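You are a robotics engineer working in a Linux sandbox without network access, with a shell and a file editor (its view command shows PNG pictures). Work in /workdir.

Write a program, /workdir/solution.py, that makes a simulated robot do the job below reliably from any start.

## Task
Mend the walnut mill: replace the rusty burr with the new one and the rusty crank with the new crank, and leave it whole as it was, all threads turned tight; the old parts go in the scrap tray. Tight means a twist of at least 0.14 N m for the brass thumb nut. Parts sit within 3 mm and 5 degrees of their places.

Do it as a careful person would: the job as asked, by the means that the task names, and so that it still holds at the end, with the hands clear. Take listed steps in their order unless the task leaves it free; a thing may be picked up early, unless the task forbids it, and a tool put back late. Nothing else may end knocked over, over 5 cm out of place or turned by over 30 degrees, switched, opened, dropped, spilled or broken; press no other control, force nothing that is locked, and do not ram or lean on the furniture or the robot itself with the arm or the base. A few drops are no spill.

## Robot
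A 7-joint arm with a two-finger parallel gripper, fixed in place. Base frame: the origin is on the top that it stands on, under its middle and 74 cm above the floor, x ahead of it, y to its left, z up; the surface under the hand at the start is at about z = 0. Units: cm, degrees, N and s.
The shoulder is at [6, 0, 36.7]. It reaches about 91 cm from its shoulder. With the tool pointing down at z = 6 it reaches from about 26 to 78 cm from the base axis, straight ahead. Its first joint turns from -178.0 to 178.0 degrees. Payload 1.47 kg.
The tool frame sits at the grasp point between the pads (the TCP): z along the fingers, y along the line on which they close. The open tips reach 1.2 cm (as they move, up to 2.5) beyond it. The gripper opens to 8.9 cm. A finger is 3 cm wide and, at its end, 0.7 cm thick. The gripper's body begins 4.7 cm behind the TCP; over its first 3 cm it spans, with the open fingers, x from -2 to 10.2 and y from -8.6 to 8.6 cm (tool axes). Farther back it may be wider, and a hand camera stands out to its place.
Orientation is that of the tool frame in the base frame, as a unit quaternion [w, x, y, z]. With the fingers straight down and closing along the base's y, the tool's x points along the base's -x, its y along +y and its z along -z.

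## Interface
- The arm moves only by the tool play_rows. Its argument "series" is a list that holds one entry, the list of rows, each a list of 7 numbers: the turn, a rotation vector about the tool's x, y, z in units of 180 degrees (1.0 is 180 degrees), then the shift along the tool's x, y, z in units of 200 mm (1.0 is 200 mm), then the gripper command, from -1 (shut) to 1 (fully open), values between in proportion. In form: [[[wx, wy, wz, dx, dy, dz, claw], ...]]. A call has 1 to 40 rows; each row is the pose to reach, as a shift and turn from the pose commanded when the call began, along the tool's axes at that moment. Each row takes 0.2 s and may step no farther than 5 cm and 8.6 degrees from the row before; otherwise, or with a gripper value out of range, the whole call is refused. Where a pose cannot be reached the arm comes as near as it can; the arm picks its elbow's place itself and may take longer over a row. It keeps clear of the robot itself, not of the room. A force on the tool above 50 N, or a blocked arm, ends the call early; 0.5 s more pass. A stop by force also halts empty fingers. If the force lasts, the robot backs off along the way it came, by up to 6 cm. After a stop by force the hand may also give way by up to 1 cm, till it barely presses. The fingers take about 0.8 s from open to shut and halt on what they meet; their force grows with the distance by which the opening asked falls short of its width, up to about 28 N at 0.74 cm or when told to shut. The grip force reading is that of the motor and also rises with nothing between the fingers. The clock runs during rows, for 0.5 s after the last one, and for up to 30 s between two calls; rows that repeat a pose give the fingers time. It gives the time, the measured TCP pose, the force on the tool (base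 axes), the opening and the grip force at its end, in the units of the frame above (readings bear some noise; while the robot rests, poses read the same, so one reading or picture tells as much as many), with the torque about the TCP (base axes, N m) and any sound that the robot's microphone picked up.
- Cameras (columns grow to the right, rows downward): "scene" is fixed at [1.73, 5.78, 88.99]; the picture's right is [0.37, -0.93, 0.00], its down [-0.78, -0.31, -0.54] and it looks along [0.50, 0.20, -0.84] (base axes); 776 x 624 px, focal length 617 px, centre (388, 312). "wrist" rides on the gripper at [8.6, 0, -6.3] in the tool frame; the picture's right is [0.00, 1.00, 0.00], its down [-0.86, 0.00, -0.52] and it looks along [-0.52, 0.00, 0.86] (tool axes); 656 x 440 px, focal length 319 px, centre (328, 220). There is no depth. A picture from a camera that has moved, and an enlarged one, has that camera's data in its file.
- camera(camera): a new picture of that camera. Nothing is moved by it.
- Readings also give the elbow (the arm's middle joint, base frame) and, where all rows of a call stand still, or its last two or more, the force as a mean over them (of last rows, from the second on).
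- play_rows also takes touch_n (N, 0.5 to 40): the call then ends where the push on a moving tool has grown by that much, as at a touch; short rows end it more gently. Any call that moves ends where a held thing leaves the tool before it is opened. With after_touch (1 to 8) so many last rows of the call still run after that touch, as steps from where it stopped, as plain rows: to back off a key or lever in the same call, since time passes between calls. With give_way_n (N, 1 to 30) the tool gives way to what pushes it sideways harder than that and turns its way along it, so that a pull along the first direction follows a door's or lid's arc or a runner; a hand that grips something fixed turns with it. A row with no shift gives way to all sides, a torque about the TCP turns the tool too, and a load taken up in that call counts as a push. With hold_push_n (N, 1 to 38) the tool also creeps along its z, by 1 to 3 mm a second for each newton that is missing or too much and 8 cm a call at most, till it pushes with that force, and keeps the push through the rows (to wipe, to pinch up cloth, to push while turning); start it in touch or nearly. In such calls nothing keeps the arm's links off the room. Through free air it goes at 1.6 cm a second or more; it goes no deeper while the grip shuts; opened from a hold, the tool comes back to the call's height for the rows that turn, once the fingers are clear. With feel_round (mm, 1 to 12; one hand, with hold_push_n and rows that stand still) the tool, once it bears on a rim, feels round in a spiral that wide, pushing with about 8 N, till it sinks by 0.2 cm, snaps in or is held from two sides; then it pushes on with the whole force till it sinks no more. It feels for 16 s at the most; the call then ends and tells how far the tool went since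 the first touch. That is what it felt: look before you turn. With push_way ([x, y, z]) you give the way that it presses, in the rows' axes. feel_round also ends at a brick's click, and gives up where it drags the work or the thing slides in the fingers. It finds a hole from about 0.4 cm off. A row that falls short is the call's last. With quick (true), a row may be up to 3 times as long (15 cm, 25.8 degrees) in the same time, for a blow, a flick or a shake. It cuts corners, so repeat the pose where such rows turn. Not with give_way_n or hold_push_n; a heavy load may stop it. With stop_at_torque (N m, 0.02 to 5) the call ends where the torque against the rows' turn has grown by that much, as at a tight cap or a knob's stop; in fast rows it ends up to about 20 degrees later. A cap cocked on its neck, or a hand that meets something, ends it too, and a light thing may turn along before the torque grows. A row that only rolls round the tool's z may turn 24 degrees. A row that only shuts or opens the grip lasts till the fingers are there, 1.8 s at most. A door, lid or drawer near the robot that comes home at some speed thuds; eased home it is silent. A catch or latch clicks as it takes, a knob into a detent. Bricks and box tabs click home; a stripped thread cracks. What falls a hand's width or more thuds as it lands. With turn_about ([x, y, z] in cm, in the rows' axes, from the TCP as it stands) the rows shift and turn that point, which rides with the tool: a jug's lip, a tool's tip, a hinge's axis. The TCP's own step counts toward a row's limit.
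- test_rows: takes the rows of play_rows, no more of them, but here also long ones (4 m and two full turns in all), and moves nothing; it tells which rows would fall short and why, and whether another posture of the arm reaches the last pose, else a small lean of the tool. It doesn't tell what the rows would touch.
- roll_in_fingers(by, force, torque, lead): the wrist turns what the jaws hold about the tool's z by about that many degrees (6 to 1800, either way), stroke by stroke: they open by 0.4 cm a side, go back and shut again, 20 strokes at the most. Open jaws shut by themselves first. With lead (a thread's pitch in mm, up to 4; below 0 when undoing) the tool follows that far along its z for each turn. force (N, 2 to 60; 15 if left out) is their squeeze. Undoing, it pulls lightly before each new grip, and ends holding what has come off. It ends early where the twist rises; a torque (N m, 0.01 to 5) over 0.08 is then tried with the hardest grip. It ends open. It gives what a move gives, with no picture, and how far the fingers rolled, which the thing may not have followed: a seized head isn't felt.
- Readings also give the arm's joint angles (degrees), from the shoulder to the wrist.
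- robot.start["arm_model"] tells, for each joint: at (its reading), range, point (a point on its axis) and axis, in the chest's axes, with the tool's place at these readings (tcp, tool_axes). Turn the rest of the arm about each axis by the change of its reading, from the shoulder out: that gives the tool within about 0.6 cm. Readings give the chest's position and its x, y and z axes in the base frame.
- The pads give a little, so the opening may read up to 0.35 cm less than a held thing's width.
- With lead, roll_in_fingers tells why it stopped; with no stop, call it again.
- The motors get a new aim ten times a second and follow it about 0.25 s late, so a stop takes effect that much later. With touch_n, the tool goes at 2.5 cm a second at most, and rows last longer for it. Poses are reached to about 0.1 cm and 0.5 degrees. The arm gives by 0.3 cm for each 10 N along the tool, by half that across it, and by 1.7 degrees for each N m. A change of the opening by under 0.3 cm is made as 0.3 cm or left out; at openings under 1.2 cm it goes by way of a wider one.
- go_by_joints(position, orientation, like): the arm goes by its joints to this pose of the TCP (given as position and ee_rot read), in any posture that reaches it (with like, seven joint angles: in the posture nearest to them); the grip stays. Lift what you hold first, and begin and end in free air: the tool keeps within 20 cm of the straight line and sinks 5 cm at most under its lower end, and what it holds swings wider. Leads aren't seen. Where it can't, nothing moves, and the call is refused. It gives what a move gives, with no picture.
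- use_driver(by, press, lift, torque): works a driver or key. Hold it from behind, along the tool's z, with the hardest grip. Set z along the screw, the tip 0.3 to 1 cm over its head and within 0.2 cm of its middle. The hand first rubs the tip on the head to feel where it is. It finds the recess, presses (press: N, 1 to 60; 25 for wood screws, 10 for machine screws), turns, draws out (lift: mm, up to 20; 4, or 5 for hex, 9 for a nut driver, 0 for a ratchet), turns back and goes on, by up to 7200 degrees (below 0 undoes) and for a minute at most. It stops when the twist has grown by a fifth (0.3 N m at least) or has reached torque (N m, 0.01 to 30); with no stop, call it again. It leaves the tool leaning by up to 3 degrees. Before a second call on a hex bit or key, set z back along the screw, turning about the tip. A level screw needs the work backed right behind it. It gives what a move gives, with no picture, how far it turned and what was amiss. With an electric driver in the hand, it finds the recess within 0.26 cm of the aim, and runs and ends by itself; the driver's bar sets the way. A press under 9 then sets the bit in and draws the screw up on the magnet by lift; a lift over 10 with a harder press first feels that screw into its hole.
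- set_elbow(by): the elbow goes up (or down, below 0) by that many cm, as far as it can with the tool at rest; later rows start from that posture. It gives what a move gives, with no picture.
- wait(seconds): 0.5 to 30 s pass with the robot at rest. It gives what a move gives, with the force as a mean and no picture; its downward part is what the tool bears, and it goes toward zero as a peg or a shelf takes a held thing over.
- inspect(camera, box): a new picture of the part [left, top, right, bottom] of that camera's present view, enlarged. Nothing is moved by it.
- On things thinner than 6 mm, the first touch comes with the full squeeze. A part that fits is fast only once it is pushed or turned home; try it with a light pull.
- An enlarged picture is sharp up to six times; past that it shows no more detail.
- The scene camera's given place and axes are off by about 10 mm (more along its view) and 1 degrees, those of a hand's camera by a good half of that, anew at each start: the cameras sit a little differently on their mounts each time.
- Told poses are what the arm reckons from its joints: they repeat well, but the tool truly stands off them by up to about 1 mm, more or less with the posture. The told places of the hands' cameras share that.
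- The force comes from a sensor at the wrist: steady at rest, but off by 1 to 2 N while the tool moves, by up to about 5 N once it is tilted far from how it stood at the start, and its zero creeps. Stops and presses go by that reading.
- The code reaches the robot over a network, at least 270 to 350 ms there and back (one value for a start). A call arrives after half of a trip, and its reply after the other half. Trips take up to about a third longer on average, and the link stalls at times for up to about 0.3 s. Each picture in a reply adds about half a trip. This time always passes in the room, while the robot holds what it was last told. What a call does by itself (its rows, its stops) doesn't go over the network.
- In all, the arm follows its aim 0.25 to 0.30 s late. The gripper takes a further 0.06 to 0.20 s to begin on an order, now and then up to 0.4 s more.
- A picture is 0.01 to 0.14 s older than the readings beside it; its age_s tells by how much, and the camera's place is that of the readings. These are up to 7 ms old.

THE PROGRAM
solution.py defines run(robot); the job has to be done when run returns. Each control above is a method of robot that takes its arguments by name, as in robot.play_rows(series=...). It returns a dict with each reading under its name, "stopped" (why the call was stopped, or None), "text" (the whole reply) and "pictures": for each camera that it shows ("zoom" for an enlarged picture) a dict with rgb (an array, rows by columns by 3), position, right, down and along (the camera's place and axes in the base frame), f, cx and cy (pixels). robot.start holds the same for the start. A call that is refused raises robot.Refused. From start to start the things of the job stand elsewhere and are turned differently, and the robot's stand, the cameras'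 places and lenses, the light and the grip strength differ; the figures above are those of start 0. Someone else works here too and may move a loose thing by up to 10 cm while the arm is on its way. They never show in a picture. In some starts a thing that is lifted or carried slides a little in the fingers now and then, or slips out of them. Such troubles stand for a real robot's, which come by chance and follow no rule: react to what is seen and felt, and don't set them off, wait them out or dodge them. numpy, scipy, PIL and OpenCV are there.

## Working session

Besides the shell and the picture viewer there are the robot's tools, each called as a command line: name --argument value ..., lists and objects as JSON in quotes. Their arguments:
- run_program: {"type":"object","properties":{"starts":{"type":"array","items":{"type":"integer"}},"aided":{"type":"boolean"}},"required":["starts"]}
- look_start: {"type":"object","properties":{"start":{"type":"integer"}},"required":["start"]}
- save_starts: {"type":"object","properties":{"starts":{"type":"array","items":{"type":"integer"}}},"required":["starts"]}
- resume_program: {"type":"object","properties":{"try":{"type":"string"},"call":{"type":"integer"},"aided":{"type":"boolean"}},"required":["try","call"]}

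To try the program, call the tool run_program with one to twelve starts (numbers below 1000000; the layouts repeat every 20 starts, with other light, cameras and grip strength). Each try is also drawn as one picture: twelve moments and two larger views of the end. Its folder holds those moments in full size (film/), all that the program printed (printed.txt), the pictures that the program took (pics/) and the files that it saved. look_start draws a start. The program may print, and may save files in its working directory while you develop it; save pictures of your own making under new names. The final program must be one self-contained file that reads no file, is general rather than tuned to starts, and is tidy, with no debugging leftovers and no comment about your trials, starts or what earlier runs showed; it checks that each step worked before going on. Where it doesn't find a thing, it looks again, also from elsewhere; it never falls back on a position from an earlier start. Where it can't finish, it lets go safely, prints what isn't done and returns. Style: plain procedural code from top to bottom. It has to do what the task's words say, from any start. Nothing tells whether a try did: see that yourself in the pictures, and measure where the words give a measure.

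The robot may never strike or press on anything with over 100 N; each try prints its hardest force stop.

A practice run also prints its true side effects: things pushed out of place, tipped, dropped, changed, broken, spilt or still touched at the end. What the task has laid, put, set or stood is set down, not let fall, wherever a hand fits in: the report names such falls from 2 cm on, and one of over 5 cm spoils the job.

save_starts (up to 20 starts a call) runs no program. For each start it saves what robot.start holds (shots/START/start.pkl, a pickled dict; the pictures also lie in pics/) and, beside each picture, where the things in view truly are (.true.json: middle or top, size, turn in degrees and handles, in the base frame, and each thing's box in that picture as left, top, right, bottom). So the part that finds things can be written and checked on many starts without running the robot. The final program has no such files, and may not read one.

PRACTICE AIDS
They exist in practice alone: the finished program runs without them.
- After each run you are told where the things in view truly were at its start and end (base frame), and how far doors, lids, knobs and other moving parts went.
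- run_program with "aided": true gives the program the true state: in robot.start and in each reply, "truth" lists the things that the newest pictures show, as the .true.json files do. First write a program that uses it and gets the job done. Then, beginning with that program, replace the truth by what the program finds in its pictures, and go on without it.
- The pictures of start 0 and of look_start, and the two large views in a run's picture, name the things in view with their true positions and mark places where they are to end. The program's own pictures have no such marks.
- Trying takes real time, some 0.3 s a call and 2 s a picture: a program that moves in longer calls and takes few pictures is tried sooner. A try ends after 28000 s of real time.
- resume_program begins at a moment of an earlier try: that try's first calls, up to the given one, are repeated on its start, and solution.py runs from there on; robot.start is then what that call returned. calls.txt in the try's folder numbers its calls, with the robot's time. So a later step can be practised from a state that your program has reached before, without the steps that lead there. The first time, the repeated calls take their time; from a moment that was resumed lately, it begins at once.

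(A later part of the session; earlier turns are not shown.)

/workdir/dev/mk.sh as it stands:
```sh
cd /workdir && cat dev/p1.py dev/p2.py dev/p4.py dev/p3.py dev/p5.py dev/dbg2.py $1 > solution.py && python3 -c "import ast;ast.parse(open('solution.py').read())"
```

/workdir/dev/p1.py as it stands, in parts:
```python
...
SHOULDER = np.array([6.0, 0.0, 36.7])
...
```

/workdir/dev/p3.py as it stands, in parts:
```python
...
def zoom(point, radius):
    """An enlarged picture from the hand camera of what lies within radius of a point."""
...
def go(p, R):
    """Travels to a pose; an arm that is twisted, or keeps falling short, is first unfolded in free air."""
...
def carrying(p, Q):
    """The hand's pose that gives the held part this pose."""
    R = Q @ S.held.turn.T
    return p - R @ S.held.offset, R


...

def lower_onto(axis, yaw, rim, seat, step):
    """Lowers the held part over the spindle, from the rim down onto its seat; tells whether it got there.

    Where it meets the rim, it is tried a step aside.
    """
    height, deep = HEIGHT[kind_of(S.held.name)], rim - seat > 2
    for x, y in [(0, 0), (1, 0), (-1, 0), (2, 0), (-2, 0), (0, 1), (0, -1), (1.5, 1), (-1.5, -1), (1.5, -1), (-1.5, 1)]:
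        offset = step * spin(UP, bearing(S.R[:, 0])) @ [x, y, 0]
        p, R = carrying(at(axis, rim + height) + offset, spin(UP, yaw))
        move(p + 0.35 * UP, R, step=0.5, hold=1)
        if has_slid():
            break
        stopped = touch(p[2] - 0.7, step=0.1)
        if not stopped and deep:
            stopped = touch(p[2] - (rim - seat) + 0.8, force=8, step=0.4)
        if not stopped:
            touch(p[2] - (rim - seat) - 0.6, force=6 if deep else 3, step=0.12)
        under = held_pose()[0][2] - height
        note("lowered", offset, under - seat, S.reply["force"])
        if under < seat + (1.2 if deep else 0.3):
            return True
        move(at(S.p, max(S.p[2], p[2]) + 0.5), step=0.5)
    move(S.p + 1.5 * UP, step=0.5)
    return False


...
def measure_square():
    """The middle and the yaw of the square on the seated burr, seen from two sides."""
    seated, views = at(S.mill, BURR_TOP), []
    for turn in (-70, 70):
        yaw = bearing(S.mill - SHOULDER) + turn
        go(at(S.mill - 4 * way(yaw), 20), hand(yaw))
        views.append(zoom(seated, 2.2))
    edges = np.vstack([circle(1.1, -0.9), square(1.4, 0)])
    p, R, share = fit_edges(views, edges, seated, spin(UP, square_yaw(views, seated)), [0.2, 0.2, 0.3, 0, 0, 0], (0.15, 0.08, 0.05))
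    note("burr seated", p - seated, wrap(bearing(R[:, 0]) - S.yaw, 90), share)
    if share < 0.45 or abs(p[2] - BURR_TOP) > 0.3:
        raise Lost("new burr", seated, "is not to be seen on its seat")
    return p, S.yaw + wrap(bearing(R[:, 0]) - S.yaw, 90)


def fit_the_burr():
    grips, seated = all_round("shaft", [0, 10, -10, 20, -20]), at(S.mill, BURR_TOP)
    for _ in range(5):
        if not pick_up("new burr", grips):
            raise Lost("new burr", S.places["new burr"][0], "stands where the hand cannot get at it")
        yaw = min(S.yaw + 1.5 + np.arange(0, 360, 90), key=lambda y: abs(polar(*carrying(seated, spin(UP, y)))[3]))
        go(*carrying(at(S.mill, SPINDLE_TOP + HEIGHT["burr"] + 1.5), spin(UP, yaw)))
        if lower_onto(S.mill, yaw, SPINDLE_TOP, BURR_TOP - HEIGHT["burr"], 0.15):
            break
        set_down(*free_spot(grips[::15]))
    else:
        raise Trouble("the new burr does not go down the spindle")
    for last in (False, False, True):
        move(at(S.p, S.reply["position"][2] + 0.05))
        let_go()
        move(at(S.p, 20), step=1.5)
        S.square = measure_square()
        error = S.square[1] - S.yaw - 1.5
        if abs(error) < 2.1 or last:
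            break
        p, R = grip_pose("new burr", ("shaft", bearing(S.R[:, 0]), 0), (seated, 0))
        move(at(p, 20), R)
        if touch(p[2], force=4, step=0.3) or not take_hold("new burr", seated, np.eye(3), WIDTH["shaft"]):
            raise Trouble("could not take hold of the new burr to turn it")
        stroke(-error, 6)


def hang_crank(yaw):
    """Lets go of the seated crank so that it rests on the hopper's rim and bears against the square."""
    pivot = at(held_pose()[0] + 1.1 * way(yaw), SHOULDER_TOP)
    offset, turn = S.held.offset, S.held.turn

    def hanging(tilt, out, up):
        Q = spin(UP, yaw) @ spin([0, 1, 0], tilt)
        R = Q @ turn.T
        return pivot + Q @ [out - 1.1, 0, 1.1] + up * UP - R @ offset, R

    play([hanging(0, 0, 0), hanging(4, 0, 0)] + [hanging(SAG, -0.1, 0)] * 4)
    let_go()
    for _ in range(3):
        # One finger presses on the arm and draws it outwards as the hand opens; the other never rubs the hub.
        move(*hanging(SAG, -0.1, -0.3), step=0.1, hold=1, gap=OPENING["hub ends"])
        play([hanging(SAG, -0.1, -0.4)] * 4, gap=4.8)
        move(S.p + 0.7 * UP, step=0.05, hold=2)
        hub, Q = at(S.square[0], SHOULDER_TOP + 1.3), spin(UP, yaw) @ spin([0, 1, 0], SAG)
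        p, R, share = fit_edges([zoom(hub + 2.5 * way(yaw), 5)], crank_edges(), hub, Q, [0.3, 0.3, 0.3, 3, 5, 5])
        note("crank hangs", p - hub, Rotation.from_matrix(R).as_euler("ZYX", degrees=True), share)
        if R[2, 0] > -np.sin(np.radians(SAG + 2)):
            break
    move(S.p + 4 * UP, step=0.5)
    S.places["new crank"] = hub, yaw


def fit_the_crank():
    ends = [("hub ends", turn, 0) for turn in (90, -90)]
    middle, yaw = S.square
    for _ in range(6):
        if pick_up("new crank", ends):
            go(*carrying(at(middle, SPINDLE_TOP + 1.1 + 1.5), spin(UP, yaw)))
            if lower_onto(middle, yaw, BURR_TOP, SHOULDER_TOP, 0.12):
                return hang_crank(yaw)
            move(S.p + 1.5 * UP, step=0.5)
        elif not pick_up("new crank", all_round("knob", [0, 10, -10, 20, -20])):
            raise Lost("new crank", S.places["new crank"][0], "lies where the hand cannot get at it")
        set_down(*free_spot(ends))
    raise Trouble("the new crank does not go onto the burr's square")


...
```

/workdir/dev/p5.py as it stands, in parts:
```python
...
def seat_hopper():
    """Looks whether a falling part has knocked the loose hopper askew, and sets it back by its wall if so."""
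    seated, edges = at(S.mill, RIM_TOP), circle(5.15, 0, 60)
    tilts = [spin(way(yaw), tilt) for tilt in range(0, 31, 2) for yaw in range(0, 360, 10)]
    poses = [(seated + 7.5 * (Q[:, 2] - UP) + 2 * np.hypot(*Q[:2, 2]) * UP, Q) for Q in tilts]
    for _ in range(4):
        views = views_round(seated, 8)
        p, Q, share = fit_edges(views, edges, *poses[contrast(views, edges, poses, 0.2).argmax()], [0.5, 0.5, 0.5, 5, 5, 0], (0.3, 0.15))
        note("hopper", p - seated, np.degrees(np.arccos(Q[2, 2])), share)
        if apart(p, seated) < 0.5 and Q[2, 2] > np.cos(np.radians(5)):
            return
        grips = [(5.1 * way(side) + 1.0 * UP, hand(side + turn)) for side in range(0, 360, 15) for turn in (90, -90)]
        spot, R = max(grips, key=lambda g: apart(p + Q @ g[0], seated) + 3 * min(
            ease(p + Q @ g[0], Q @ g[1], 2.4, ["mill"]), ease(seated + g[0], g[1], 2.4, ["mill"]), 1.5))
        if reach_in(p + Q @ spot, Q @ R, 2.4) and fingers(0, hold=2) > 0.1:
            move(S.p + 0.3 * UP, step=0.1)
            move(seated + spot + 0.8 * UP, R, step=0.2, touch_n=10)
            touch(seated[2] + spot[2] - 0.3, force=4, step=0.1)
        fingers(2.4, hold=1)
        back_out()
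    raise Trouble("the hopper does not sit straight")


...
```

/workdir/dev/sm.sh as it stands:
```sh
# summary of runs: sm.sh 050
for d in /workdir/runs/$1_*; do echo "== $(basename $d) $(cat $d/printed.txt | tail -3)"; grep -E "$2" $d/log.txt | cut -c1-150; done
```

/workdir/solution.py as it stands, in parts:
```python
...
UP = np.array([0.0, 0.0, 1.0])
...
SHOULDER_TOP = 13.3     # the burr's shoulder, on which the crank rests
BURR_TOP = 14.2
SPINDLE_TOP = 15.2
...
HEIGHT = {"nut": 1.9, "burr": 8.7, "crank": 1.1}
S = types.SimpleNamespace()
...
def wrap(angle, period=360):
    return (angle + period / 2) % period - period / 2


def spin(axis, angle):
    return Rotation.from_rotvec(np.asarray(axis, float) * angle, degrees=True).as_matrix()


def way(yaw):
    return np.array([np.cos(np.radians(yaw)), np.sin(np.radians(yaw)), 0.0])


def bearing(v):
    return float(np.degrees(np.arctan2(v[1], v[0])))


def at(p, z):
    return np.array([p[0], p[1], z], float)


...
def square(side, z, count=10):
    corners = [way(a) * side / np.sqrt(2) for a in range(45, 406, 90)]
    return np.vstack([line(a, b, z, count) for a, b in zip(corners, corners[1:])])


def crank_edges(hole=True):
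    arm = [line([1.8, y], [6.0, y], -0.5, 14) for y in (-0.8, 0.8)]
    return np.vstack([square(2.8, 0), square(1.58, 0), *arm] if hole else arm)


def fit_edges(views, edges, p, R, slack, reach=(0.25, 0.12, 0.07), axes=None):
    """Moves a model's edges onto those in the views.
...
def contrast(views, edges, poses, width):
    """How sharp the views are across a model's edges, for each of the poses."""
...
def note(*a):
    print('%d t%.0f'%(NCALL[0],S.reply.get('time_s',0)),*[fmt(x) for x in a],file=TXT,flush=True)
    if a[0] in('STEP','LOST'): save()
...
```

```bash
cd /workdir; python3 - <<'E'
def sub(f,a,b,n=1):
    s=open(f).read(); assert s.count(a)==n,(f,a,s.count(a)); open(f,'w').write(s.replace(a,b))
f='dev/p3.py'
sub(f,'''    for x, y in [(0, 0), (1, 0), (-1, 0), (2, 0), (-2, 0), (0, 1), (0, -1), (1.5, 1), (-1.5, -1), (1.5, -1), (-1.5, 1)]:
''','''    for y, x in sorted(itertools.product((0, 1, -1), (0, 1, -1, 2, -2)), key=np.linalg.norm):
''')
sub(f,'def lower_onto(axis, yaw, rim, seat, step):','def lower_onto(yaw, rim, seat, step):')
sub(f,'carrying(at(axis, rim + height) + offset','carrying(at(S.mill, rim + height) + offset')
sub(f,'lower_onto(S.mill, yaw, SPINDLE_TOP,','lower_onto(yaw, SPINDLE_TOP,')
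sub(f,'''"""The middle and the yaw of the square on the seated burr, seen from two sides."""''','''"""The yaw of the square on the seated burr, seen from two sides."""''')
sub(f,'    return p, S.yaw + wrap(bearing(R[:, 0]) - S.yaw, 90)','    return S.yaw + wrap(bearing(R[:, 0]) - S.yaw, 90)')
sub(f,'error = S.square[1] - S.yaw - 1.5','error = S.square - S.yaw - 1.5')
sub(f,'at(S.square[0], SHOULDER_TOP + 1.3)','at(S.mill, SHOULDER_TOP + 1.3)')
sub(f,'''    middle, yaw = S.square
''','')
sub(f,'''            go(*carrying(at(middle, SPINDLE_TOP + 1.1 + 1.5), spin(UP, yaw)))
            if lower_onto(middle, yaw, BURR_TOP, SHOULDER_TOP, 0.12):
                return hang_crank(yaw)''','''            go(*carrying(at(S.mill, SPINDLE_TOP + HEIGHT["crank"] + 1.5), spin(UP, S.square)))
            if lower_onto(S.square, BURR_TOP, SHOULDER_TOP, 0.11):
                return hang_crank(S.square)''')
sub(f,'''        p, R, share = fit_edges([zoom(hub + 2.5 * way(yaw), 5)], crank_edges(), hub, Q, [0.3, 0.3, 0.3, 3, 5, 5])
        note("crank hangs", p - hub, Rotation.from_matrix(R).as_euler("ZYX", degrees=True), share)''','''        _, R, _ = fit_edges([zoom(hub + 2.5 * way(yaw), 5)], crank_edges(), hub, Q, [0.3, 0.3, 0.3, 3, 5, 5])
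        note("crank hangs", Rotation.from_matrix(R).as_euler("ZYX", degrees=True))''')
sub('dev/p5.py','p, Q, share = fit_edges(views, edges, *poses[contrast(views, edges, poses, 0.2).argmax()], [0.5, 0.5, 0.5, 5, 5, 0], (0.3, 0.15))\n        note("hopper", p - seated, np.degrees(np.arccos(Q[2, 2])), share)',
 'likeliest = poses[contrast(views, edges, poses, 0.2).argmax()]\n        p, Q, _ = fit_edges(views, edges, *likeliest, [0.5, 0.5, 0.5, 5, 5, 0], (0.3, 0.15))\n        note("hopper", p - seated, np.degrees(np.arccos(Q[2, 2])))')
E
sh dev/mk.sh; grep -n "S.square" solution.py
```

```text
1343:        S.square = measure_square()
1344:        error = S.square - S.yaw - 1.5
1384:            go(*carrying(at(S.mill, SPINDLE_TOP + HEIGHT["crank"] + 1.5), spin(UP, S.square)))
1385:            if lower_onto(S.square, BURR_TOP, SHOULDER_TOP, 0.11):
1386:                return hang_crank(S.square)
```

run_program --starts '[310,311,312,313,314,315,316,317,318,319,325,329]'

```text
start 310: the program ran to its end; ended at 744 s after 345 calls; force stops 0; side effects: none; picture: runs/076_start310/film.png
truly, at the start (base frame, cm): new burr middle [25.5, 28.1, 4.4], turned 120.0 degrees; enamel hopper middle [40.3, 16.3, 9.8], turned -135.0 degrees; new crank middle [31.1, -1.5, 2.3], turned -172.0 degrees; brass thumb nut middle [40.3, 16.3, 15.3], turned -135.0 degrees; rusty burr middle [40.3, 16.3, 9.9], turned -135.0 degrees; rusty crank middle [37.4, 13.3, 15.5], turned -135.0 degrees; scrap top [58.0, 36.8, 0.4], turned -135.0 degrees; scrap tray middle [58.0, 36.8, 1.4], turned -135.0 degrees
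truly, at the end (base frame, cm): new burr middle [40.3, 16.3, 9.9], turned 45.0 degrees; enamel hopper middle [40.3, 16.3, 9.8], turned -135.0 degrees; new crank middle [37.5, 13.3, 15.5], turned -134.0 degrees; brass thumb nut middle [40.3, 16.3, 15.3], turned 36.0 degrees; rusty burr middle [53.5, 34.6, 4.8], turned -130.0 degrees; rusty crank middle [58.7, 34.3, 2.7], turned -104.0 degrees; scrap top [58.0, 36.8, 0.4], turned -135.0 degrees; leaflet middle [62.0, -10.8, 13.3], turned -132.0 degrees
Stopped: the new crank does not keep its angle.
Not done: crank set to its old angle

start 311: the program ran to its end; ended at 344 s after 159 calls; force stops 0; side effects: none; picture: runs/076_start311/film.png
truly, at the start (base frame, cm): new burr middle [52.6, 11.1, 4.4], turned 114.0 degrees; enamel hopper middle [43.8, 19.8, 9.8], turned -135.0 degrees; new crank middle [22.4, 10.0, 2.3], turned 105.0 degrees; brass thumb nut middle [43.8, 19.8, 15.3], turned -135.0 degrees; rusty burr middle [43.8, 19.8, 9.9], turned -135.0 degrees; rusty crank middle [40.9, 16.9, 15.5], turned -135.0 degrees; scrap top [61.5, 40.3, 0.4], turned -135.0 degrees
truly, at the end (base frame, cm): new burr middle [43.8, 19.8, 9.9], turned 136.0 degrees; enamel hopper middle [43.8, 19.8, 9.8], turned -135.0 degrees; new crank middle [23.5, 16.3, 2.3], turned 146.0 degrees; brass thumb nut middle [30.0, 31.3, 1.0], turned -87.0 degrees; rusty burr middle [59.8, 36.2, 4.8], turned -131.0 degrees; rusty crank middle [60.3, 42.1, 2.7], turned -165.0 degrees; scrap top [61.5, 40.3, 0.4], turned -135.0 degrees
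Stopped: the new crank met nothing to rest on.
Not done: new crank fitted, nut turned tight, crank set to its old angle

start 312: the program ran to its end; ended at 1373 s after 625 calls; force stops 0; side effects: none; picture: runs/076_start312/film.png
truly, at the start (base frame, cm): new burr middle [40.7, 1.2, 4.4], turned 120.0 degrees; enamel hopper middle [47.4, 16.3, 9.8], turned -135.0 degrees; new crank middle [30.1, 22.9, 2.3], turned -36.0 degrees; brass thumb nut middle [47.4, 16.3, 15.3], turned -135.0 degrees; rusty burr middle [47.4, 16.3, 9.9], turned -135.0 degrees; rusty crank middle [44.5, 13.3, 15.5], turned -135.0 degrees; scrap top [65.1, 36.8, 0.4], turned -135.0 degrees; leaflet middle [70.5, -7.2, 13.3], turned -129.0 degrees; clay flower pot middle [34.6, -48.8, 4.9], turned -135.0 degrees
truly, at the end (base frame, cm): new burr middle [47.4, 16.3, 9.9], turned 135.0 degrees; enamel hopper middle [47.4, 16.3, 9.8], turned -135.0 degrees; new crank middle [44.6, 13.4, 15.5], turned -134.0 degrees; brass thumb nut middle [47.4, 16.3, 15.3], turned 8.0 degrees; rusty burr middle [69.4, 38.3, 4.8], turned -179.0 degrees; rusty crank middle [65.1, 39.3, 2.7], turned 73.0 degrees; scrap top [65.1, 36.8, 0.4], turned -135.0 degrees; leaflet middle [70.5, -7.2, 13.3], turned -129.0 degrees; scrap tray middle [65.1, 36.8, 1.4], turned -135.0 degrees

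start 313: the program ran to its end; ended at 595 s after 279 calls; force stops 0; side effects: none; picture: runs/076_start313/film.png
truly, at the start (base frame, cm): new burr middle [26.5, 3.2, 4.4], turned 119.0 degrees; enamel hopper middle [50.9, 26.9, 9.8], turned -135.0 degrees; new crank middle [48.3, 3.1, 2.3], turned -143.0 degrees; brass thumb nut middle [50.9, 26.9, 15.3], turned -135.0 degrees; rusty burr middle [50.9, 26.9, 9.9], turned -135.0 degrees; rusty crank middle [48.0, 24.0, 15.5], turned -135.0 degrees; scrap top [68.6, 47.4, 0.4], turned -135.0 degrees
truly, at the end (base frame, cm): new burr middle [51.0, 26.9, 9.9], turned 134.0 degrees; enamel hopper middle [50.9, 26.9, 9.8], turned -135.0 degrees; new crank middle [48.1, 24.0, 15.5], turned -135.0 degrees; brass thumb nut middle [50.9, 26.9, 15.3], turned 37.0 degrees; rusty burr middle [70.3, 45.5, 4.8], turned -135.0 degrees; rusty crank middle [66.4, 48.4, 2.7], turned 76.0 degrees; scrap top [68.6, 47.4, 0.4], turned -135.0 degrees; leaflet middle [68.3, -1.7, 13.3], turned -129.0 degrees; scrap tray middle [68.6, 47.4, 1.4], turned -135.0 degrees

start 314: the program ran to its end; ended at 557 s after 266 calls; force stops 0; side effects: none; picture: runs/076_start314/film.png
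truly, at the start (base frame, cm): new burr middle [51.8, 9.5, 4.4], turned -16.0 degrees; enamel hopper middle [47.4, 23.3, 9.8], turned -135.0 degrees; new crank middle [34.1, 6.5, 2.3], turned 81.0 degrees; brass thumb nut middle [47.4, 23.3, 15.3], turned -135.0 degrees; rusty burr middle [47.4, 23.3, 9.9], turned -135.0 degrees; rusty crank middle [44.5, 20.4, 15.5], turned -135.0 degrees; scrap top [65.1, 43.8, 0.4], turned -135.0 degrees; leaflet middle [58.7, -7.2, 13.3], turned -137.0 degrees
truly, at the end (base frame, cm): new burr middle [47.4, 23.3, 9.9], turned 44.0 degrees; enamel hopper middle [47.4, 23.3, 9.8], turned -135.0 degrees; new crank middle [44.6, 20.4, 15.5], turned -134.0 degrees; brass thumb nut middle [47.4, 23.3, 15.3], turned 40.0 degrees; rusty burr middle [69.7, 46.1, 4.8], turned -134.0 degrees; rusty crank middle [64.6, 46.5, 2.7], turned 75.0 degrees; scrap top [65.1, 43.8, 0.4], turned -135.0 degrees; leaflet middle [58.7, -7.2, 13.3], turned -137.0 degrees; scrap tray middle [65.1, 43.8, 1.4], turned -135.0 degrees

start 315: the program ran to its end; ended at 757 s after 370 calls; force stops 0; side effects: none; picture: runs/076_start315/film.png
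truly, at the start (base frame, cm): new burr middle [45.2, 10.0, 4.4], turned 116.0 degrees; enamel hopper middle [43.8, 26.9, 9.8], turned -135.0 degrees; new crank middle [32.6, 18.7, 2.3], turned -41.0 degrees; brass thumb nut middle [43.8, 26.9, 15.3], turned -135.0 degrees; rusty burr middle [43.8, 26.9, 9.9], turned -135.0 degrees; rusty crank middle [40.9, 24.0, 15.5], turned -135.0 degrees; scrap top [61.5, 47.4, 0.4], turned -135.0 degrees
truly, at the end (base frame, cm): new burr middle [43.9, 26.9, 9.9], turned 133.0 degrees; enamel hopper middle [43.8, 26.9, 9.8], turned -135.0 degrees; new crank middle [41.0, 24.0, 15.5], turned -136.0 degrees; brass thumb nut middle [43.8, 26.9, 15.3], turned 17.0 degrees; rusty burr middle [66.2, 49.7, 4.8], turned -125.0 degrees; rusty crank middle [60.9, 49.8, 2.7], turned 75.0 degrees; scrap top [61.5, 47.4, 0.4], turned -135.0 degrees; leaflet middle [71.6, 12.1, 13.3], turned -127.0 degrees; scrap tray middle [61.5, 47.4, 1.4], turned -135.0 degrees

start 316: the program ran to its end; ended at 623 s after 306 calls; force stops 0; side effects: none; picture: runs/076_start316/film.png
truly, at the start (base frame, cm): new burr middle [74.6, 16.1, 4.4], turned 176.0 degrees; enamel hopper middle [50.0, 27.0, 9.8], turned 0.0 degrees; new crank middle [38.7, 25.9, 2.3], turned -106.0 degrees; brass thumb nut middle [50.0, 27.0, 15.3], turned 0.0 degrees; rusty burr middle [50.0, 27.0, 9.9], turned 0.0 degrees; rusty crank middle [54.1, 27.0, 15.5], turned 0.0 degrees; scrap top [23.0, 25.0, 0.4], turned 0.0 degrees; leaflet middle [51.9, 57.3, 13.3], turned 1.0 degrees; scrap tray middle [23.0, 25.0, 1.4], turned 0.0 degrees
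truly, at the end (base frame, cm): new burr middle [50.0, 27.0, 9.9], turned 180.0 degrees; enamel hopper middle [50.0, 27.0, 9.8], turned 0.0 degrees; new crank middle [54.1, 27.0, 15.5], turned -1.0 degrees; brass thumb nut middle [50.0, 27.0, 15.3], turned 134.0 degrees; rusty burr middle [27.9, 23.3, 4.8], turned 9.0 degrees; rusty crank middle [24.5, 27.1, 2.7], turned 31.0 degrees; scrap top [23.0, 25.0, 0.4], turned 0.0 degrees; leaflet middle [51.9, 57.3, 13.3], turned 1.0 degrees; scrap tray middle [23.0, 25.0, 1.4], turned 0.0 degrees

start 317: the program ran to its end; ended at 571 s after 273 calls; force stops 0; side effects: none; picture: runs/076_start317/film.png
truly, at the start (base frame, cm): new burr middle [66.4, -15.7, 4.4], turned -163.0 degrees; enamel hopper middle [55.0, -12.0, 9.8], turned 180.0 degrees; new crank middle [30.6, -1.5, 2.3], turned 45.0 degrees; brass thumb nut middle [55.0, -12.0, 15.3], turned -180.0 degrees; rusty burr middle [55.0, -12.0, 9.9], turned 180.0 degrees; rusty crank middle [50.9, -12.0, 15.5], turned -180.0 degrees; scrap top [82.0, -10.0, 0.4], turned 180.0 degrees; leaflet middle [48.2, -31.3, 13.3], turned -180.0 degrees; clay flower pot middle [0.0, -49.0, 4.9], turned 180.0 degrees
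truly, at the end (base frame, cm): new burr middle [55.1, -12.0, 9.9], turned -179.0 degrees; enamel hopper middle [55.0, -12.0, 9.8], turned -180.0 degrees; new crank middle [51.0, -12.0, 15.5], turned -180.0 degrees; brass thumb nut middle [55.0, -12.0, 15.3], turned -23.0 degrees; rusty burr middle [85.0, -7.3, 4.8], turned -166.0 degrees; rusty crank middle [83.5, -12.0, 2.7], turned -30.0 degrees; scrap top [82.0, -10.0, 0.4], turned 180.0 degrees; leaflet middle [48.2, -31.3, 13.3], turned -180.0 degrees; scrap tray middle [82.0, -10.0, 1.4], turned 180.0 degrees

start 318: the program ran to its end; ended at 678 s after 309 calls; force stops 0; side effects: none; picture: runs/076_start318/film.png
truly, at the start (base frame, cm): new burr middle [38.8, 13.8, 4.4], turned 80.0 degrees; enamel hopper middle [47.4, 30.4, 9.8], turned -135.0 degrees; new crank middle [25.3, 35.9, 2.3], turned -69.0 degrees; brass thumb nut middle [47.4, 30.4, 15.3], turned -135.0 degrees; rusty burr middle [47.4, 30.4, 9.9], turned -135.0 degrees; rusty crank middle [44.5, 27.5, 15.5], turned -135.0 degrees; scrap top [65.1, 50.9, 0.4], turned -135.0 degrees
truly, at the end (base frame, cm): new burr middle [47.4, 30.4, 9.9], turned 135.0 degrees; enamel hopper middle [47.4, 30.4, 9.8], turned -135.0 degrees; new crank middle [44.5, 27.6, 15.5], turned -136.0 degrees; brass thumb nut middle [47.4, 30.4, 15.3], turned 14.0 degrees; rusty burr middle [64.4, 54.3, 4.8], turned -124.0 degrees; rusty crank middle [67.3, 50.6, 2.7], turned 16.0 degrees; scrap top [65.1, 50.9, 0.4], turned -135.0 degrees; leaflet middle [59.5, 0.3, 13.3], turned -119.0 degrees; scrap tray middle [65.1, 50.9, 1.4], turned -135.0 degrees

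start 319: the program ran to its end; ended at 641 s after 312 calls; force stops 0; side effects: none; picture: runs/076_start319/film.png
truly, at the start (base frame, cm): new burr middle [33.8, 38.2, 4.4], turned 51.0 degrees; enamel hopper middle [47.4, 23.3, 9.8], turned -135.0 degrees; new crank middle [56.7, 16.4, 2.3], turned -151.0 degrees; brass thumb nut middle [47.4, 23.3, 15.3], turned -135.0 degrees; rusty burr middle [47.4, 23.3, 9.9], turned -135.0 degrees; rusty crank middle [44.5, 20.4, 15.5], turned -135.0 degrees; scrap top [65.1, 43.8, 0.4], turned -135.0 degrees
truly, at the end (base frame, cm): new burr middle [47.4, 23.3, 9.9], turned 45.0 degrees; enamel hopper middle [47.4, 23.3, 9.8], turned -135.0 degrees; new crank middle [44.5, 20.4, 15.5], turned -134.0 degrees; brass thumb nut middle [47.4, 23.3, 15.3], turned -4.0 degrees; rusty burr middle [70.4, 46.2, 4.8], turned -133.0 degrees; rusty crank middle [64.9, 46.2, 2.7], turned 75.0 degrees; scrap top [65.1, 43.8, 0.4], turned -135.0 degrees; leaflet middle [75.8, 6.5, 13.3], turned -128.0 degrees; scrap tray middle [65.1, 43.8, 1.4], turned -135.0 degrees

start 325: the program ran to its end; ended at 1195 s after 570 calls; force stops 0; side effects: none; picture: runs/076_start325/film.png
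truly, at the start (base frame, cm): new burr middle [36.4, 30.1, 4.4], turned -112.0 degrees; enamel hopper middle [50.9, 19.8, 9.8], turned -135.0 degrees; new crank middle [48.0, 1.8, 2.3], turned -109.0 degrees; brass thumb nut middle [50.9, 19.8, 15.3], turned -135.0 degrees; rusty burr middle [50.9, 19.8, 9.9], turned -135.0 degrees; rusty crank middle [48.0, 16.9, 15.5], turned -135.0 degrees; scrap top [68.6, 40.3, 0.4], turned -135.0 degrees; scrap tray middle [68.6, 40.3, 1.4], turned -135.0 degrees
truly, at the end (base frame, cm): new burr middle [50.9, 19.8, 9.9], turned -136.0 degrees; enamel hopper middle [50.9, 19.8, 9.8], turned -135.0 degrees; new crank middle [48.0, 16.9, 15.5], turned -136.0 degrees; brass thumb nut middle [50.9, 19.8, 15.3], turned -75.0 degrees; rusty burr middle [73.1, 41.3, 4.8], turned -128.0 degrees; rusty crank middle [67.6, 41.1, 2.7], turned 60.0 degrees; scrap top [68.6, 40.3, 0.4], turned -135.0 degrees; leaflet middle [74.1, -1.7, 13.3], turned -141.0 degrees; scrap tray middle [68.6, 40.3, 1.4], turned -135.0 degrees

start 329: the program ran to its end; ended at 562 s after 264 calls; force stops 0; side effects: none; picture: runs/076_start329/film.png
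truly, at the start (base frame, cm): new burr middle [43.3, 11.7, 4.4], turned 47.0 degrees; enamel hopper middle [43.8, 26.9, 9.8], turned -135.0 degrees; new crank middle [33.3, 3.4, 2.3], turned -113.0 degrees; brass thumb nut middle [43.8, 26.9, 15.3], turned -135.0 degrees; rusty burr middle [43.8, 26.9, 9.9], turned -135.0 degrees; rusty crank middle [40.9, 24.0, 15.5], turned -135.0 degrees; scrap top [61.5, 47.4, 0.4], turned -135.0 degrees
truly, at the end (base frame, cm): new burr middle [43.9, 26.9, 9.9], turned 45.0 degrees; enamel hopper middle [43.8, 26.9, 9.8], turned -135.0 degrees; new crank middle [41.0, 24.0, 15.5], turned -135.0 degrees; brass thumb nut middle [43.8, 26.9, 15.3], turned 26.0 degrees; rusty burr middle [66.2, 49.6, 4.8], turned -125.0 degrees; rusty crank middle [60.9, 50.0, 2.7], turned 75.0 degrees; scrap top [61.6, 47.4, 0.4], turned -135.0 degrees; leaflet middle [66.2, 10.6, 13.3], turned -138.0 degrees; scrap tray middle [61.6, 47.4, 1.4], turned -135.0 degrees
```

```bash
cd /workdir; sh dev/sm.sh 076 "LOST|STOPPED|EXC|fallen|nudge|any grip"; echo; tail -14 runs/076_start310/log.txt | cut -c1-160; echo; awk '/STEP new crank/{f=1} f' runs/076_start311/log.txt | cut -c1-200; tail -26 runs/076_start311/moves.txt | cut -c1-250
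```

```text
== 076_start310 Stopped: the new crank does not keep its angle.
Not done: crank set to its old angle
160 t351 STOPPED stopped in row 5: the held thing left the tool; the commanded pose is now the measured one
160 t353 LOST the new crank slipped out of the fingers
185 t399 fallen new crank [35.08 -1.    1.1 ] [36.95 -0.49  0.97] tilt 3 0.56
344 t742 EXC Traceback (most recent call last):
== 076_start311 Stopped: the new crank met nothing to rest on.
Not done: new crank fitted, nut turned tight, crank set to its old angle
154 t335 EXC Traceback (most recent call last):
== 076_start312 
109 t246 STOPPED stopped in row 5: the held thing left the tool; the commanded pose is now the measured one
109 t247 LOST the rusty burr slipped out of the fingers
141 t300 fallen rusty burr [47.36 16.3  14.2 ] [47.45 16.38 14.19] tilt 2 0.40
141 t300 fallen rusty burr [47.36 16.3  14.2 ] [47.38 16.31 14.15] tilt 1 0.41
141 t300 fallen rusty burr [47.36 16.3  14.2 ] [47.42 16.38 14.26] tilt 4 0.40
141 t300 any grip 1.87 [47.57 16.68 13.7 ] [44.8  21.86 13.7  39.14  3.42 -3.04] 2.15 3.35 [0. 0. 1.]
169 t384 fallen rusty burr [30.45 10.15  3.93] [30.39 10.23  8.71] tilt 1 0.54
240 t532 STOPPED stopped in row 15: the held thing left the tool; the commanded pose is now the measured one
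240 t535 LOST the new crank slipped out of the fingers
270 t584 fallen new crank [47.36 16.3  12.  ] [43.94 12.6   8.08] tilt 55 0.22
270 t584 fallen new crank [47.36 16.3  12.  ] [50.18 19.04 11.57] tilt 165 0.20
270 t584 fallen new crank [47.36 16.3  12.  ] [49.71 20.99  8.09] tilt 52 0.23
285 t623 fallen new crank [26.92 25.4   1.1 ] [25.53 31.11  2.83] tilt 61 0.00
294 t648 fallen new crank [ 23.36 -10.2    2.25] [ 27.52 -17.35   1.54] tilt 86 0.56
294 t648 any grip 1.16 [ 20.49 -12.29   3.35] [ 19.   -40.31   3.35  74.6   48.37  -8.45] 2.35 3.55 [0. 0. 1.]
314 t691 fallen new crank [ 23.32 -12.95   1.33] [ 27.48 -17.24   1.48] tilt 87 0.56
314 t691 any grip 0.81 [ 21.04 -11.95   3.46] [  19.21  -38.48    3.46 -105.9     5.79    7.11] 2.35 3.55 [ 0.   -0.26  0.97]
349 t778 fallen new crank [33.22 -2.48  2.14] [38.13  1.    1.08] tilt 2 0.54
379 t839 STOPPED stopped in row 10: the held thing left the tool; the commanded pose is now the measured one
379 t842 LOST the new crank slipped out of the fingers
410 t895 fallen new crank [50.36  6.8   1.  ] [50.62  6.64  1.38] tilt 92 0.56
410 t895 any grip 1.11 [42.57  3.19  3.39] [ 36.71   4.98   3.39 -83.62  18.27  -2.06] 2.35 3.55 [ 0.   -0.26  0.97]
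419 t921 STOPPED stopped in row 24: the held thing left the tool; the commanded pose is now the measured one
448 t980 fallen new crank [50.62  6.64  1.43] [47.58 10.92  1.4 ] tilt 82 0.00
459 t1010 fallen new crank [35.86 13.8   1.  ] [34.74 14.44  1.02] tilt 1 0.57
459 t1010 any grip 2.24 [33.93 14.91  2.86] [ 31.67  28.1    2.86 122.71   0.05   0.81] 2.80 4.00 [0. 0. 1.]
490 t1077 fallen new crank [26.34 11.07  1.84] [29.36 16.38  0.98] tilt 3 0.56
== 076_start313 
== 076_start314 
== 076_start315 
188 t392 STOPPED stopped in row 1: the held thing left the tool; the commanded pose is now the measured one
188 t394 LOST the new crank slipped out of the fingers
213 t439 fallen new crank [38.97 11.7   1.1 ] [38.15 11.09  1.17] tilt 2 0.51
== 076_start316 
== 076_start317 
== 076_start318 
== 076_start319 
134 t279 LOST the new burr slipped out of the fingers
164 t326 fallen new burr [33.79 38.32  8.7 ] [33.35 38.46  8.77] tilt 2 0.47
== 076_start325 
175 t393 LOST the new crank slipped out of the fingers
204 t441 fallen new crank [50.91 19.81 12.  ] [49.64 24.11  7.7 ] tilt 166 0.21
204 t441 fallen new crank [50.91 19.81 12.  ] [46.4  16.97  9.49] tilt 109 0.23
204 t441 fallen new crank [50.91 19.81 12.  ] [46.09 17.41  8.31] tilt 137 0.19
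216 t475 fallen new crank [49.37  5.6   1.1 ] [50.93 12.84  1.41] tilt 94 0.00
232 t509 fallen new crank [39.41 -0.69  1.  ] [31.7  -4.48  1.75] tilt 80 0.62
232 t509 any grip 1.58 [37.93  1.41  3.26] [ 31.96   2.52   3.26 118.49 -16.03  -8.59] 2.35 3.55 [0. 0. 1.]
264 t581 fallen new crank [38.53  2.    1.84] [33.36  5.16  1.04] tilt 3 0.57
335 t709 STOPPED stopped in row 1: the held thing left the tool; the commanded pose is now the measured one
335 t710 LOST the nut slipped out of the fingers
362 t755 fallen nut [47.8  37.66  1.9 ] [47.09 38.02  1.92] tilt 1 0.62
384 t799 STOPPED stopped in row 5: the held thing left the tool; the commanded pose is now the measured one
384 t801 LOST the nut slipped out of the fingers
411 t845 fallen nut [47.05 38.01  1.9 ] [44.8  43.34  0.05] tilt 179 0.59
411 t845 any grip -2.72 [44.39 42.11  2.96] [ 56.98  47.64   2.96  23.51  24.14 -54.9 ] 2.90 4.10 [-0.69 -0.67 -0.26]
441 t911 fallen nut [37.81 32.05  1.69] [37.41 31.64  1.57] tilt 90 0.64
441 t911 any grip 0.56 [37.43 31.51  3.42] [ 44.5   45.08   3.42  -2.1    1.94 -41.04] 2.90 4.10 [-0.08 -0.49  0.87]
467 t970 fallen nut [37.44 31.77  1.28] [37.89 33.04  1.95] tilt 0 0.59
== 076_start329 

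322 t694 crank yaw 2.15 0.68
330 t711 crank yaw 2.47 0.61
338 t728 crank yaw 2.12 0.68
344 t742 EXC Traceback (most recent call last):
  File "solution.py", line 1746, in run
    mend()
    ~~~~^^
  File "solution.py", line 1720, in mend
    STEPS[step]()
    ~~~~~~~~~~~^^
  File "solution.py", line 1423, in set_crank_straight
    raise Trouble("the new crank does not keep its angle")
<run_path>.Trouble: the new crank does not keep its angle


139 t305 STEP new crank
139 t305 grip new crank ('hub ends', 90, 0) 2.14
141 t311 look new crank [21.48 13.86  1.1 ] -76.88 0.46
142 t311 grip new crank ('hub ends', -90, 0) -1.27
142 t311 grip new crank ('knob', 300, 0) 2.50
144 t315 look new crank [23.42  6.14  1.1 ] 105.15 0.98
146 t317 look new crank [23.44  6.21  1.1 ] 105.51 0.92
154 t335 EXC Traceback (most recent call last):
  File "solution.py", line 1746, in run
    mend()
    ~~~~^^
  File "solution.py", line 1720, in mend
    STEPS[step]()
    ~~~~~~~~~~~^^
  File "solution.py", line 1390, in fit_the_crank
    set_down(*free_spot(ends))
    ~~~~~~~~^^^^^^^^^^^^^^^^^^
  File "solution.py", line 983, in set_down
    raise Trouble(f"the {name} met nothing to rest on")
<run_path>.Trouble: the new crank met nothing to rest on

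126 play_rows fit_the_burr/pick_up/move t 272.8 [52.49 11.09 10.74] [-29.9   0.1   0.1] F [-0.3, 0.1, -2.3] M [-0.03, -0.05, 0.0] gap 2.07 [17, 24, -3, 127, 3, 30, 41] 
127 play_rows fit_the_burr/go/travel t 276.9 [43.8  19.8  25.43] [-7.2  0.1  0.1] F [-0.7, 0.5, -2.3] M [-0.08, -0.1, 0.0] gap 2.07 [24, -3, 4, 133, 0, 50, 34] 
128 play_rows fit_the_burr/lower_onto/move t 278.7 [43.81 19.8  24.28] [-7.2  0.2  0.1] F [-0.4, 0.4, -2.1] M [-0.06, -0.06, 0.0] gap 2.07 [24, -2, 4, 134, 0, 48, 34] 
130 play_rows lower_onto/touch/move t 282.5 [43.77 19.76 23.23] [-7.2  0.2  0.1] F [-0.6, 0.6, -2.2] M [-0.09, -0.08, 0.0] gap 2.07 [24, 0, 4, 134, 0, 46, 35] 
131 play_rows lower_onto/touch/move t 287.6 [43.77 19.72 15.03] [-7.2  0.2  0.1] F [-0.4, 0.3, -2.1] M [-0.05, -0.05, 0.0] gap 2.07 [24, 10, 4, 138, -1, 32, 35] 
132 play_rows lower_onto/touch/move t 290.8 [43.77 19.74 14.22] [-7.2  0.2  0.1] F [-0.5, 0.5, -1.7] M [-0.09, -0.06, 0.0] gap 2.07 [24, 11, 4, 138, -1, 31, 36] stopped in row 11: the force on the tool changed by as much as was asked; the commanded p
133 play_rows mend/fit_the_burr/move t 292.0 [43.79 19.76 14.24] [-7.2  0.2  0.1] F [-0.4, 0.4, -2.2] M [-0.06, -0.06, 0.01] gap 2.07 [24, 11, 4, 138, -1, 31, 36] 
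134 play_rows fit_the_burr/let_go/fingers t 293.8 [43.78 19.75 14.23] [-7.2  0.2  0.1] F [-0.4, 0.1, 0.4] M [-0.02, -0.06, 0.01] gap 3.57 [24, 11, 4, 138, -1, 31, 36] 
135 play_rows mend/fit_the_burr/move t 295.5 [43.78 19.82 19.98] [-7.2  0.1  0.1] F [-0.3, 0.4, 0.1] M [-0.04, -0.06, 0.0] gap 3.57 [24, 3, 4, 136, 0, 41, 35] 
136 play_rows measure_square/go/travel t 298.7 [40.83 22.49 20.01] [-42.5   0.    0. ] F [-0.5, 0.2, 0.3] M [-0.04, -0.06, 0.0] gap 3.57 [25, 1, 8, 139, 0, 40, 75] 
138 play_rows measure_square/go/travel t 305.3 [44.35 15.79 19.96] [97.4 -0.1  0.2] F [-0.6, 0.3, 0.3] M [-0.06, -0.08, 0.0] gap 3.57 [23, 1, -1, 138, 0, 40, -75] 
140 play_rows pick_up/go/travel t 310.6 [21.05 14.12 16.14] [17.9  0.1  0.2] F [-0.1, -0.1, 0.4] M [0.01, -0.01, 0.0] gap 3.57 [30, -40, 20, 180, 20, 40, 12] 
143 play_rows pick_up/go/travel t 314.7 [21.4  14.34 17.31] [41.9  0.2  0.1] F [-0.8, 0.1, 0.5] M [-0.02, -0.12, 0.01] gap 3.87 [34, -41, 14, 178, 14, 43, -8] 
145 play_rows fit_the_crank/pick_up/move t 317.1 [21.18 14.25  7.76] [45.2  0.1 -0.1] F [-0.3, 0.3, 0.5] M [-0.05, -0.03, 0.0] gap 3.87 [32, -3, 16, 180, 13, 3, -10] 
147 play_rows fit_the_crank/pick_up/move t 318.9 [21.16 14.32  7.28] [45.6  0.1  0. ] F [-0.2, 0.5, 0.0] M [-0.07, -0.03, 0.01] gap 3.87 [30, -1, 17, 180, 10, 1, -8] 
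148 play_rows pick_up/touch/move t 321.9 [21.18 14.38  4.32] [45.6  0.  -0.1] F [-0.6, 0.0, 0.4] M [0.0, -0.09, 0.0] gap 3.87 [39, 13, 8, 177, 11, -10, -10] 
149 play_rows pick_up/take_hold/fingers t 323.9 [21.17 14.37  4.33] [45.7  0.   0. ] F [-0.1, 0.4, 0.4] M [-0.02, -0.02, 0.0] gap 2.37 [39, 13, 8, 177, 11, -10, -10] 
151 play_rows fit_the_crank/pick_up/move t 326.3 [21.13 14.3   6.31] [45.6  0.1  0. ] F [-0.5, 0.1, -0.8] M [0.0, -0.08, 0.0] gap 2.37 [40, 4, 7, 179, 12, -3, -10] 
152 play_rows set_down/go/travel t 332.1 [19.61 17.85  8.35] [90.2 -0.1  0.1] F [-0.3, 0.0, -0.7] M [0.01, -0.03, 0.0] gap 2.37 [46, -3, 8, 177, 6, 6, -42] 
153 play_rows fit_the_crank/set_down/move t 333.4 [19.6  17.87  6.54] [90.2 -0.2  0.1] F [-0.1, 0.2, -1.0] M [-0.02, 0.0, 0.0] gap 2.37 [48, 4, 2, 176, -10, 0, -31] 
154 play_rows set_down/touch/move t 335.0 [19.69 17.83  6.4 ] [90.2 -0.1  0.1] F [-0.5, 0.3, -0.7] M [-0.04, -0.05, 0.0] gap 2.37 [49, 5, 0, 176, -10, -1, -31] 
155 play_rows let_go_safely/set_down/move t 337.1 [19.69 17.83  6.4 ] [90.2 -0.1  0.1] F [-0.6, 0.2, -0.8] M [-0.03, -0.06, -0.01] gap 2.37 [49, 5, 0, 176, -10, -1, -31] 
156 play_rows set_down/touch/move t 338.7 [19.69 17.82  6.4 ] [90.2 -0.1  0.1] F [-0.5, 0.1, -0.6] M [-0.01, -0.05, 0.0] gap 2.37 [49, 5, 0, 176, -10, -1, -31] 
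157 play_rows let_go_safely/touch/move t 339.9 [19.69 17.82  6.4 ] [90.2 -0.1  0.1] F [-0.5, 0.3, -0.7] M [-0.03, -0.05, 0.0] gap 2.37 [49, 5, 0, 176, -10, -1, -31] 
158 play_rows let_go_safely/let_go/fingers t 341.7 [19.69 17.83  6.4 ] [90.2 -0.1  0.1] F [-0.6, 0.5, 0.0] M [-0.08, -0.09, 0.0] gap 3.75 [49, 5, 0, 176, -10, -1, -31] 
159 play_rows run/run/move t 343.4 [19.58 17.81 14.4 ] [90.2 -0.2 -0. ] F [-0.6, 0.3, 0.3] M [-0.06, -0.09, -0.01] gap 3.75 [41, -28, 17, 178, 16, 30, -48] 
```

```bash
cd /workdir; python3 dev/t15.py | grep 076_; for s in 312 325; do echo == $s; grep -E "STEP|lowered|nut touches|slid|look " runs/076_start$s/log.txt | awk '{k=$3} k==p && (k=="slid"||k=="lowered"){next} {print; p=k}' | cut -c1-90 | grep -v " slid .*\[-*0\.0* *-*0\.0*\]" | head -70; done
```

```text
076_start310 n 1 off(arm,left) [-0.  0.] hand 92 seat [ 0.04 -0.04  0.  ]  1.66 0.87 H None
== 312
35 t54 STEP nut off
87 t193 STEP rusty crank
103 t228 STEP rusty burr
184 t416 STEP rusty burr
199 t453 STEP new burr
201 t458 look new burr [40.65  1.28  8.7 ] 30.00 0.96
203 t460 look new burr [40.64  1.29  8.7 ] 30.00 0.93
215 t488 lowered [0. 0. 0.] -0.02 [-0.3, 1.2, -2.4]
226 t507 STEP new crank
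230 t514 look new crank [26.88 25.38  1.1 ] -36.64 0.88
232 t516 look new crank [26.92 25.4   1.1 ] -37.17 0.93
365 t812 STEP new crank
369 t821 look new crank [38.09  0.89  1.1 ] -149.07 0.95
371 t824 look new crank [38.11  0.88  1.1 ] -149.44 0.97
500 t1108 STEP new crank
502 t1111 look new crank [29.33 16.34  1.1 ] -119.62 0.94
504 t1113 look new crank [29.31 16.3   1.1 ] -119.43 0.93
515 t1139 lowered [0. 0. 0.] -0.02 [-0.4, 1.2, 0.5]
522 t1154 STEP nut
526 t1162 look nut [44.29 34.07  1.9 ] 30.00 1.00
528 t1165 look nut [44.28 34.07  1.9 ] 30.00 1.00
538 t1187 nut touches (0, 0, 0) [ 0.    0.   -0.03] [-1.7, 0.5, 0.5]
606 t1334 STEP crank straight
== 325
35 t49 STEP nut off
87 t189 STEP rusty crank
103 t226 STEP rusty burr
117 t260 STEP new burr
119 t265 look new burr [36.4  30.17  8.7 ] 68.00 0.95
121 t267 look new burr [36.4  30.18  8.7 ] 68.00 0.98
129 t281 slid new burr [0.03 0.  ] 0.78
132 t293 lowered [0. 0. 0.] 0.04 [0.3, 0.0, -2.5]
161 t363 STEP new crank
163 t368 look new crank [49.3  5.6  1.1] -109.93 0.95
165 t370 look new crank [49.37  5.6   1.1 ] -110.15 0.92
174 t390 slid new crank [0.   0.03] 0.78
278 t612 STEP new crank
281 t618 look new crank [33.41  5.13  1.1 ] -30.50 0.94
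283 t620 look new crank [33.41  5.14  1.1 ] -30.82 0.86
293 t642 slid new crank [-0.03  0.  ] 0.72
294 t645 lowered [0. 0. 0.] 0.88 [0.3, -0.3, 0.2]
297 t647 slid new crank [-0.03  0.03] 0.77
298 t650 lowered [ 0.08 -0.08  0.  ] 0.89 [0.2, -0.1, 0.4]
301 t653 slid new crank [-0.03  0.03] 0.69
302 t656 lowered [-0.08  0.08  0.  ] 0.87 [-0.3, -0.4, 0.5]
305 t658 slid new crank [-0.03  0.  ] 0.73
306 t661 lowered [0.08 0.08 0.  ] 0.85 [0.3, -0.2, 0.4]
309 t664 slid new crank [-0.03  0.  ] 0.73
311 t669 lowered [-0.08 -0.08  0.  ] -0.04 [-0.5, -0.3, 0.6]
318 t684 STEP nut
326 t696 look nut [47.83 37.66  1.9 ] 30.00 1.00
328 t698 look nut [47.8  37.66  1.9 ] 30.00 1.00
372 t781 STEP nut
376 t788 look nut [47.07 38.03  1.9 ] 122.44 1.00
378 t790 look nut [47.05 38.01  1.9 ] 122.44 1.00
475 t993 STEP nut
479 t1000 look nut [37.88 33.    1.9 ] 112.90 1.00
481 t1002 look nut [37.87 32.99  1.9 ] 112.90 1.00
491 t1024 nut touches (0, 0, 0) [ 0.    0.   -0.09] [-0.6, -0.8, 0.2]
559 t1174 STEP crank straightTraceback (most recent call last):
  File "/workdir/dev/t15.py", line 13, in <module>
    if 'STEP' in l: step=l.split('STEP ')[1]
                         ~~~~~~~~~~~~~~~~^^^
IndexError: list index out of range
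```

```bash
cd /workdir; grep -E "^ *15[2-6]\b" runs/076_start311/calls.txt | cut -c1-700; head -3 runs/076_start311/calls.txt | cut -c1-300; grep -E "survey" runs/076_start311/log.txt | cut -c1-420; cat > dev/t16.py <<'E'
import glob,re,numpy as np
from scipy.spatial.transform import Rotation
exec(open('/workdir/dev/p1.py').read())
rows=[]
for d in sorted(glob.glob('/workdir/runs/0[5-9]*_*')):
    try: f=open(d+'/moves.txt')
    except: continue
    for l in f:
        b=re.findall(r'\[([^\]]*)\]',l)
        if len(b)<5: continue
        try: p=np.array(b[0].split(),float); e=np.array(b[1].split(),float); j=np.array(b[4].split(','),float)
        except: continue
        R=Rotation.from_euler('ZYX',e,degrees=True).as_matrix()@np.diag([1,-1,-1]); z=R[:,2]; out=p-24.7*z-SHOULDER
        radial=at(out,0)-(at(out,0)@z)*z; span=np.linalg.norm(out-7.6*radial/np.linalg.norm(radial))
        rows.append((span,np.hypot(*out[:2]),out[2],*j))
r=np.array(rows); print(len(r))
for lo in range(11,24):
    s=r[(r[:,0]>=lo)&(r[:,0]<lo+1)]
    if len(s): print(lo,len(s),np.percentile(s[:,6],[0,50,100]))
E
python3 dev/t16.py
```

```text
152 332.1 s play_rows
153 333.4 s play_rows
154 335.0 s play_rows
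155 337.1 s play_rows
156 338.7 s play_rows
1 1.0 s play_rows
2 2.8 s play_rows
3 6.7 s go_by_joints
35 t51 survey [-0.29 -0.22 -0.34  0.23 -0.12  0.49] {'mill': (array([43.85, 19.75, 16.3 ]), -135.28374948789858), 'tray': (array([61.35, 40.25,  2.  ]), 45.0), 'new burr': (array([52.45, 11.15,  8.7 ]), 0.0), 'new crank': (array([21.1 , 14.15,  1.1 ]), 288.0), 'rusty crank': (array([43.85, 19.75, 14.55]), -135.28374948789858)}
20737
13 28 [175. 179. 181.]
14 29 [165. 179. 180.]
15 59 [173. 176. 178.]
16 79 [159. 174. 176.]
17 97 [156. 172. 174.]
18 141 [145. 170. 172.]
19 109 [151. 168. 170.]
20 92 [152. 167. 168.]
21 104 [151. 165. 168.]
22 108 [149. 163. 164.]
23 130 [141. 161. 162.]
```

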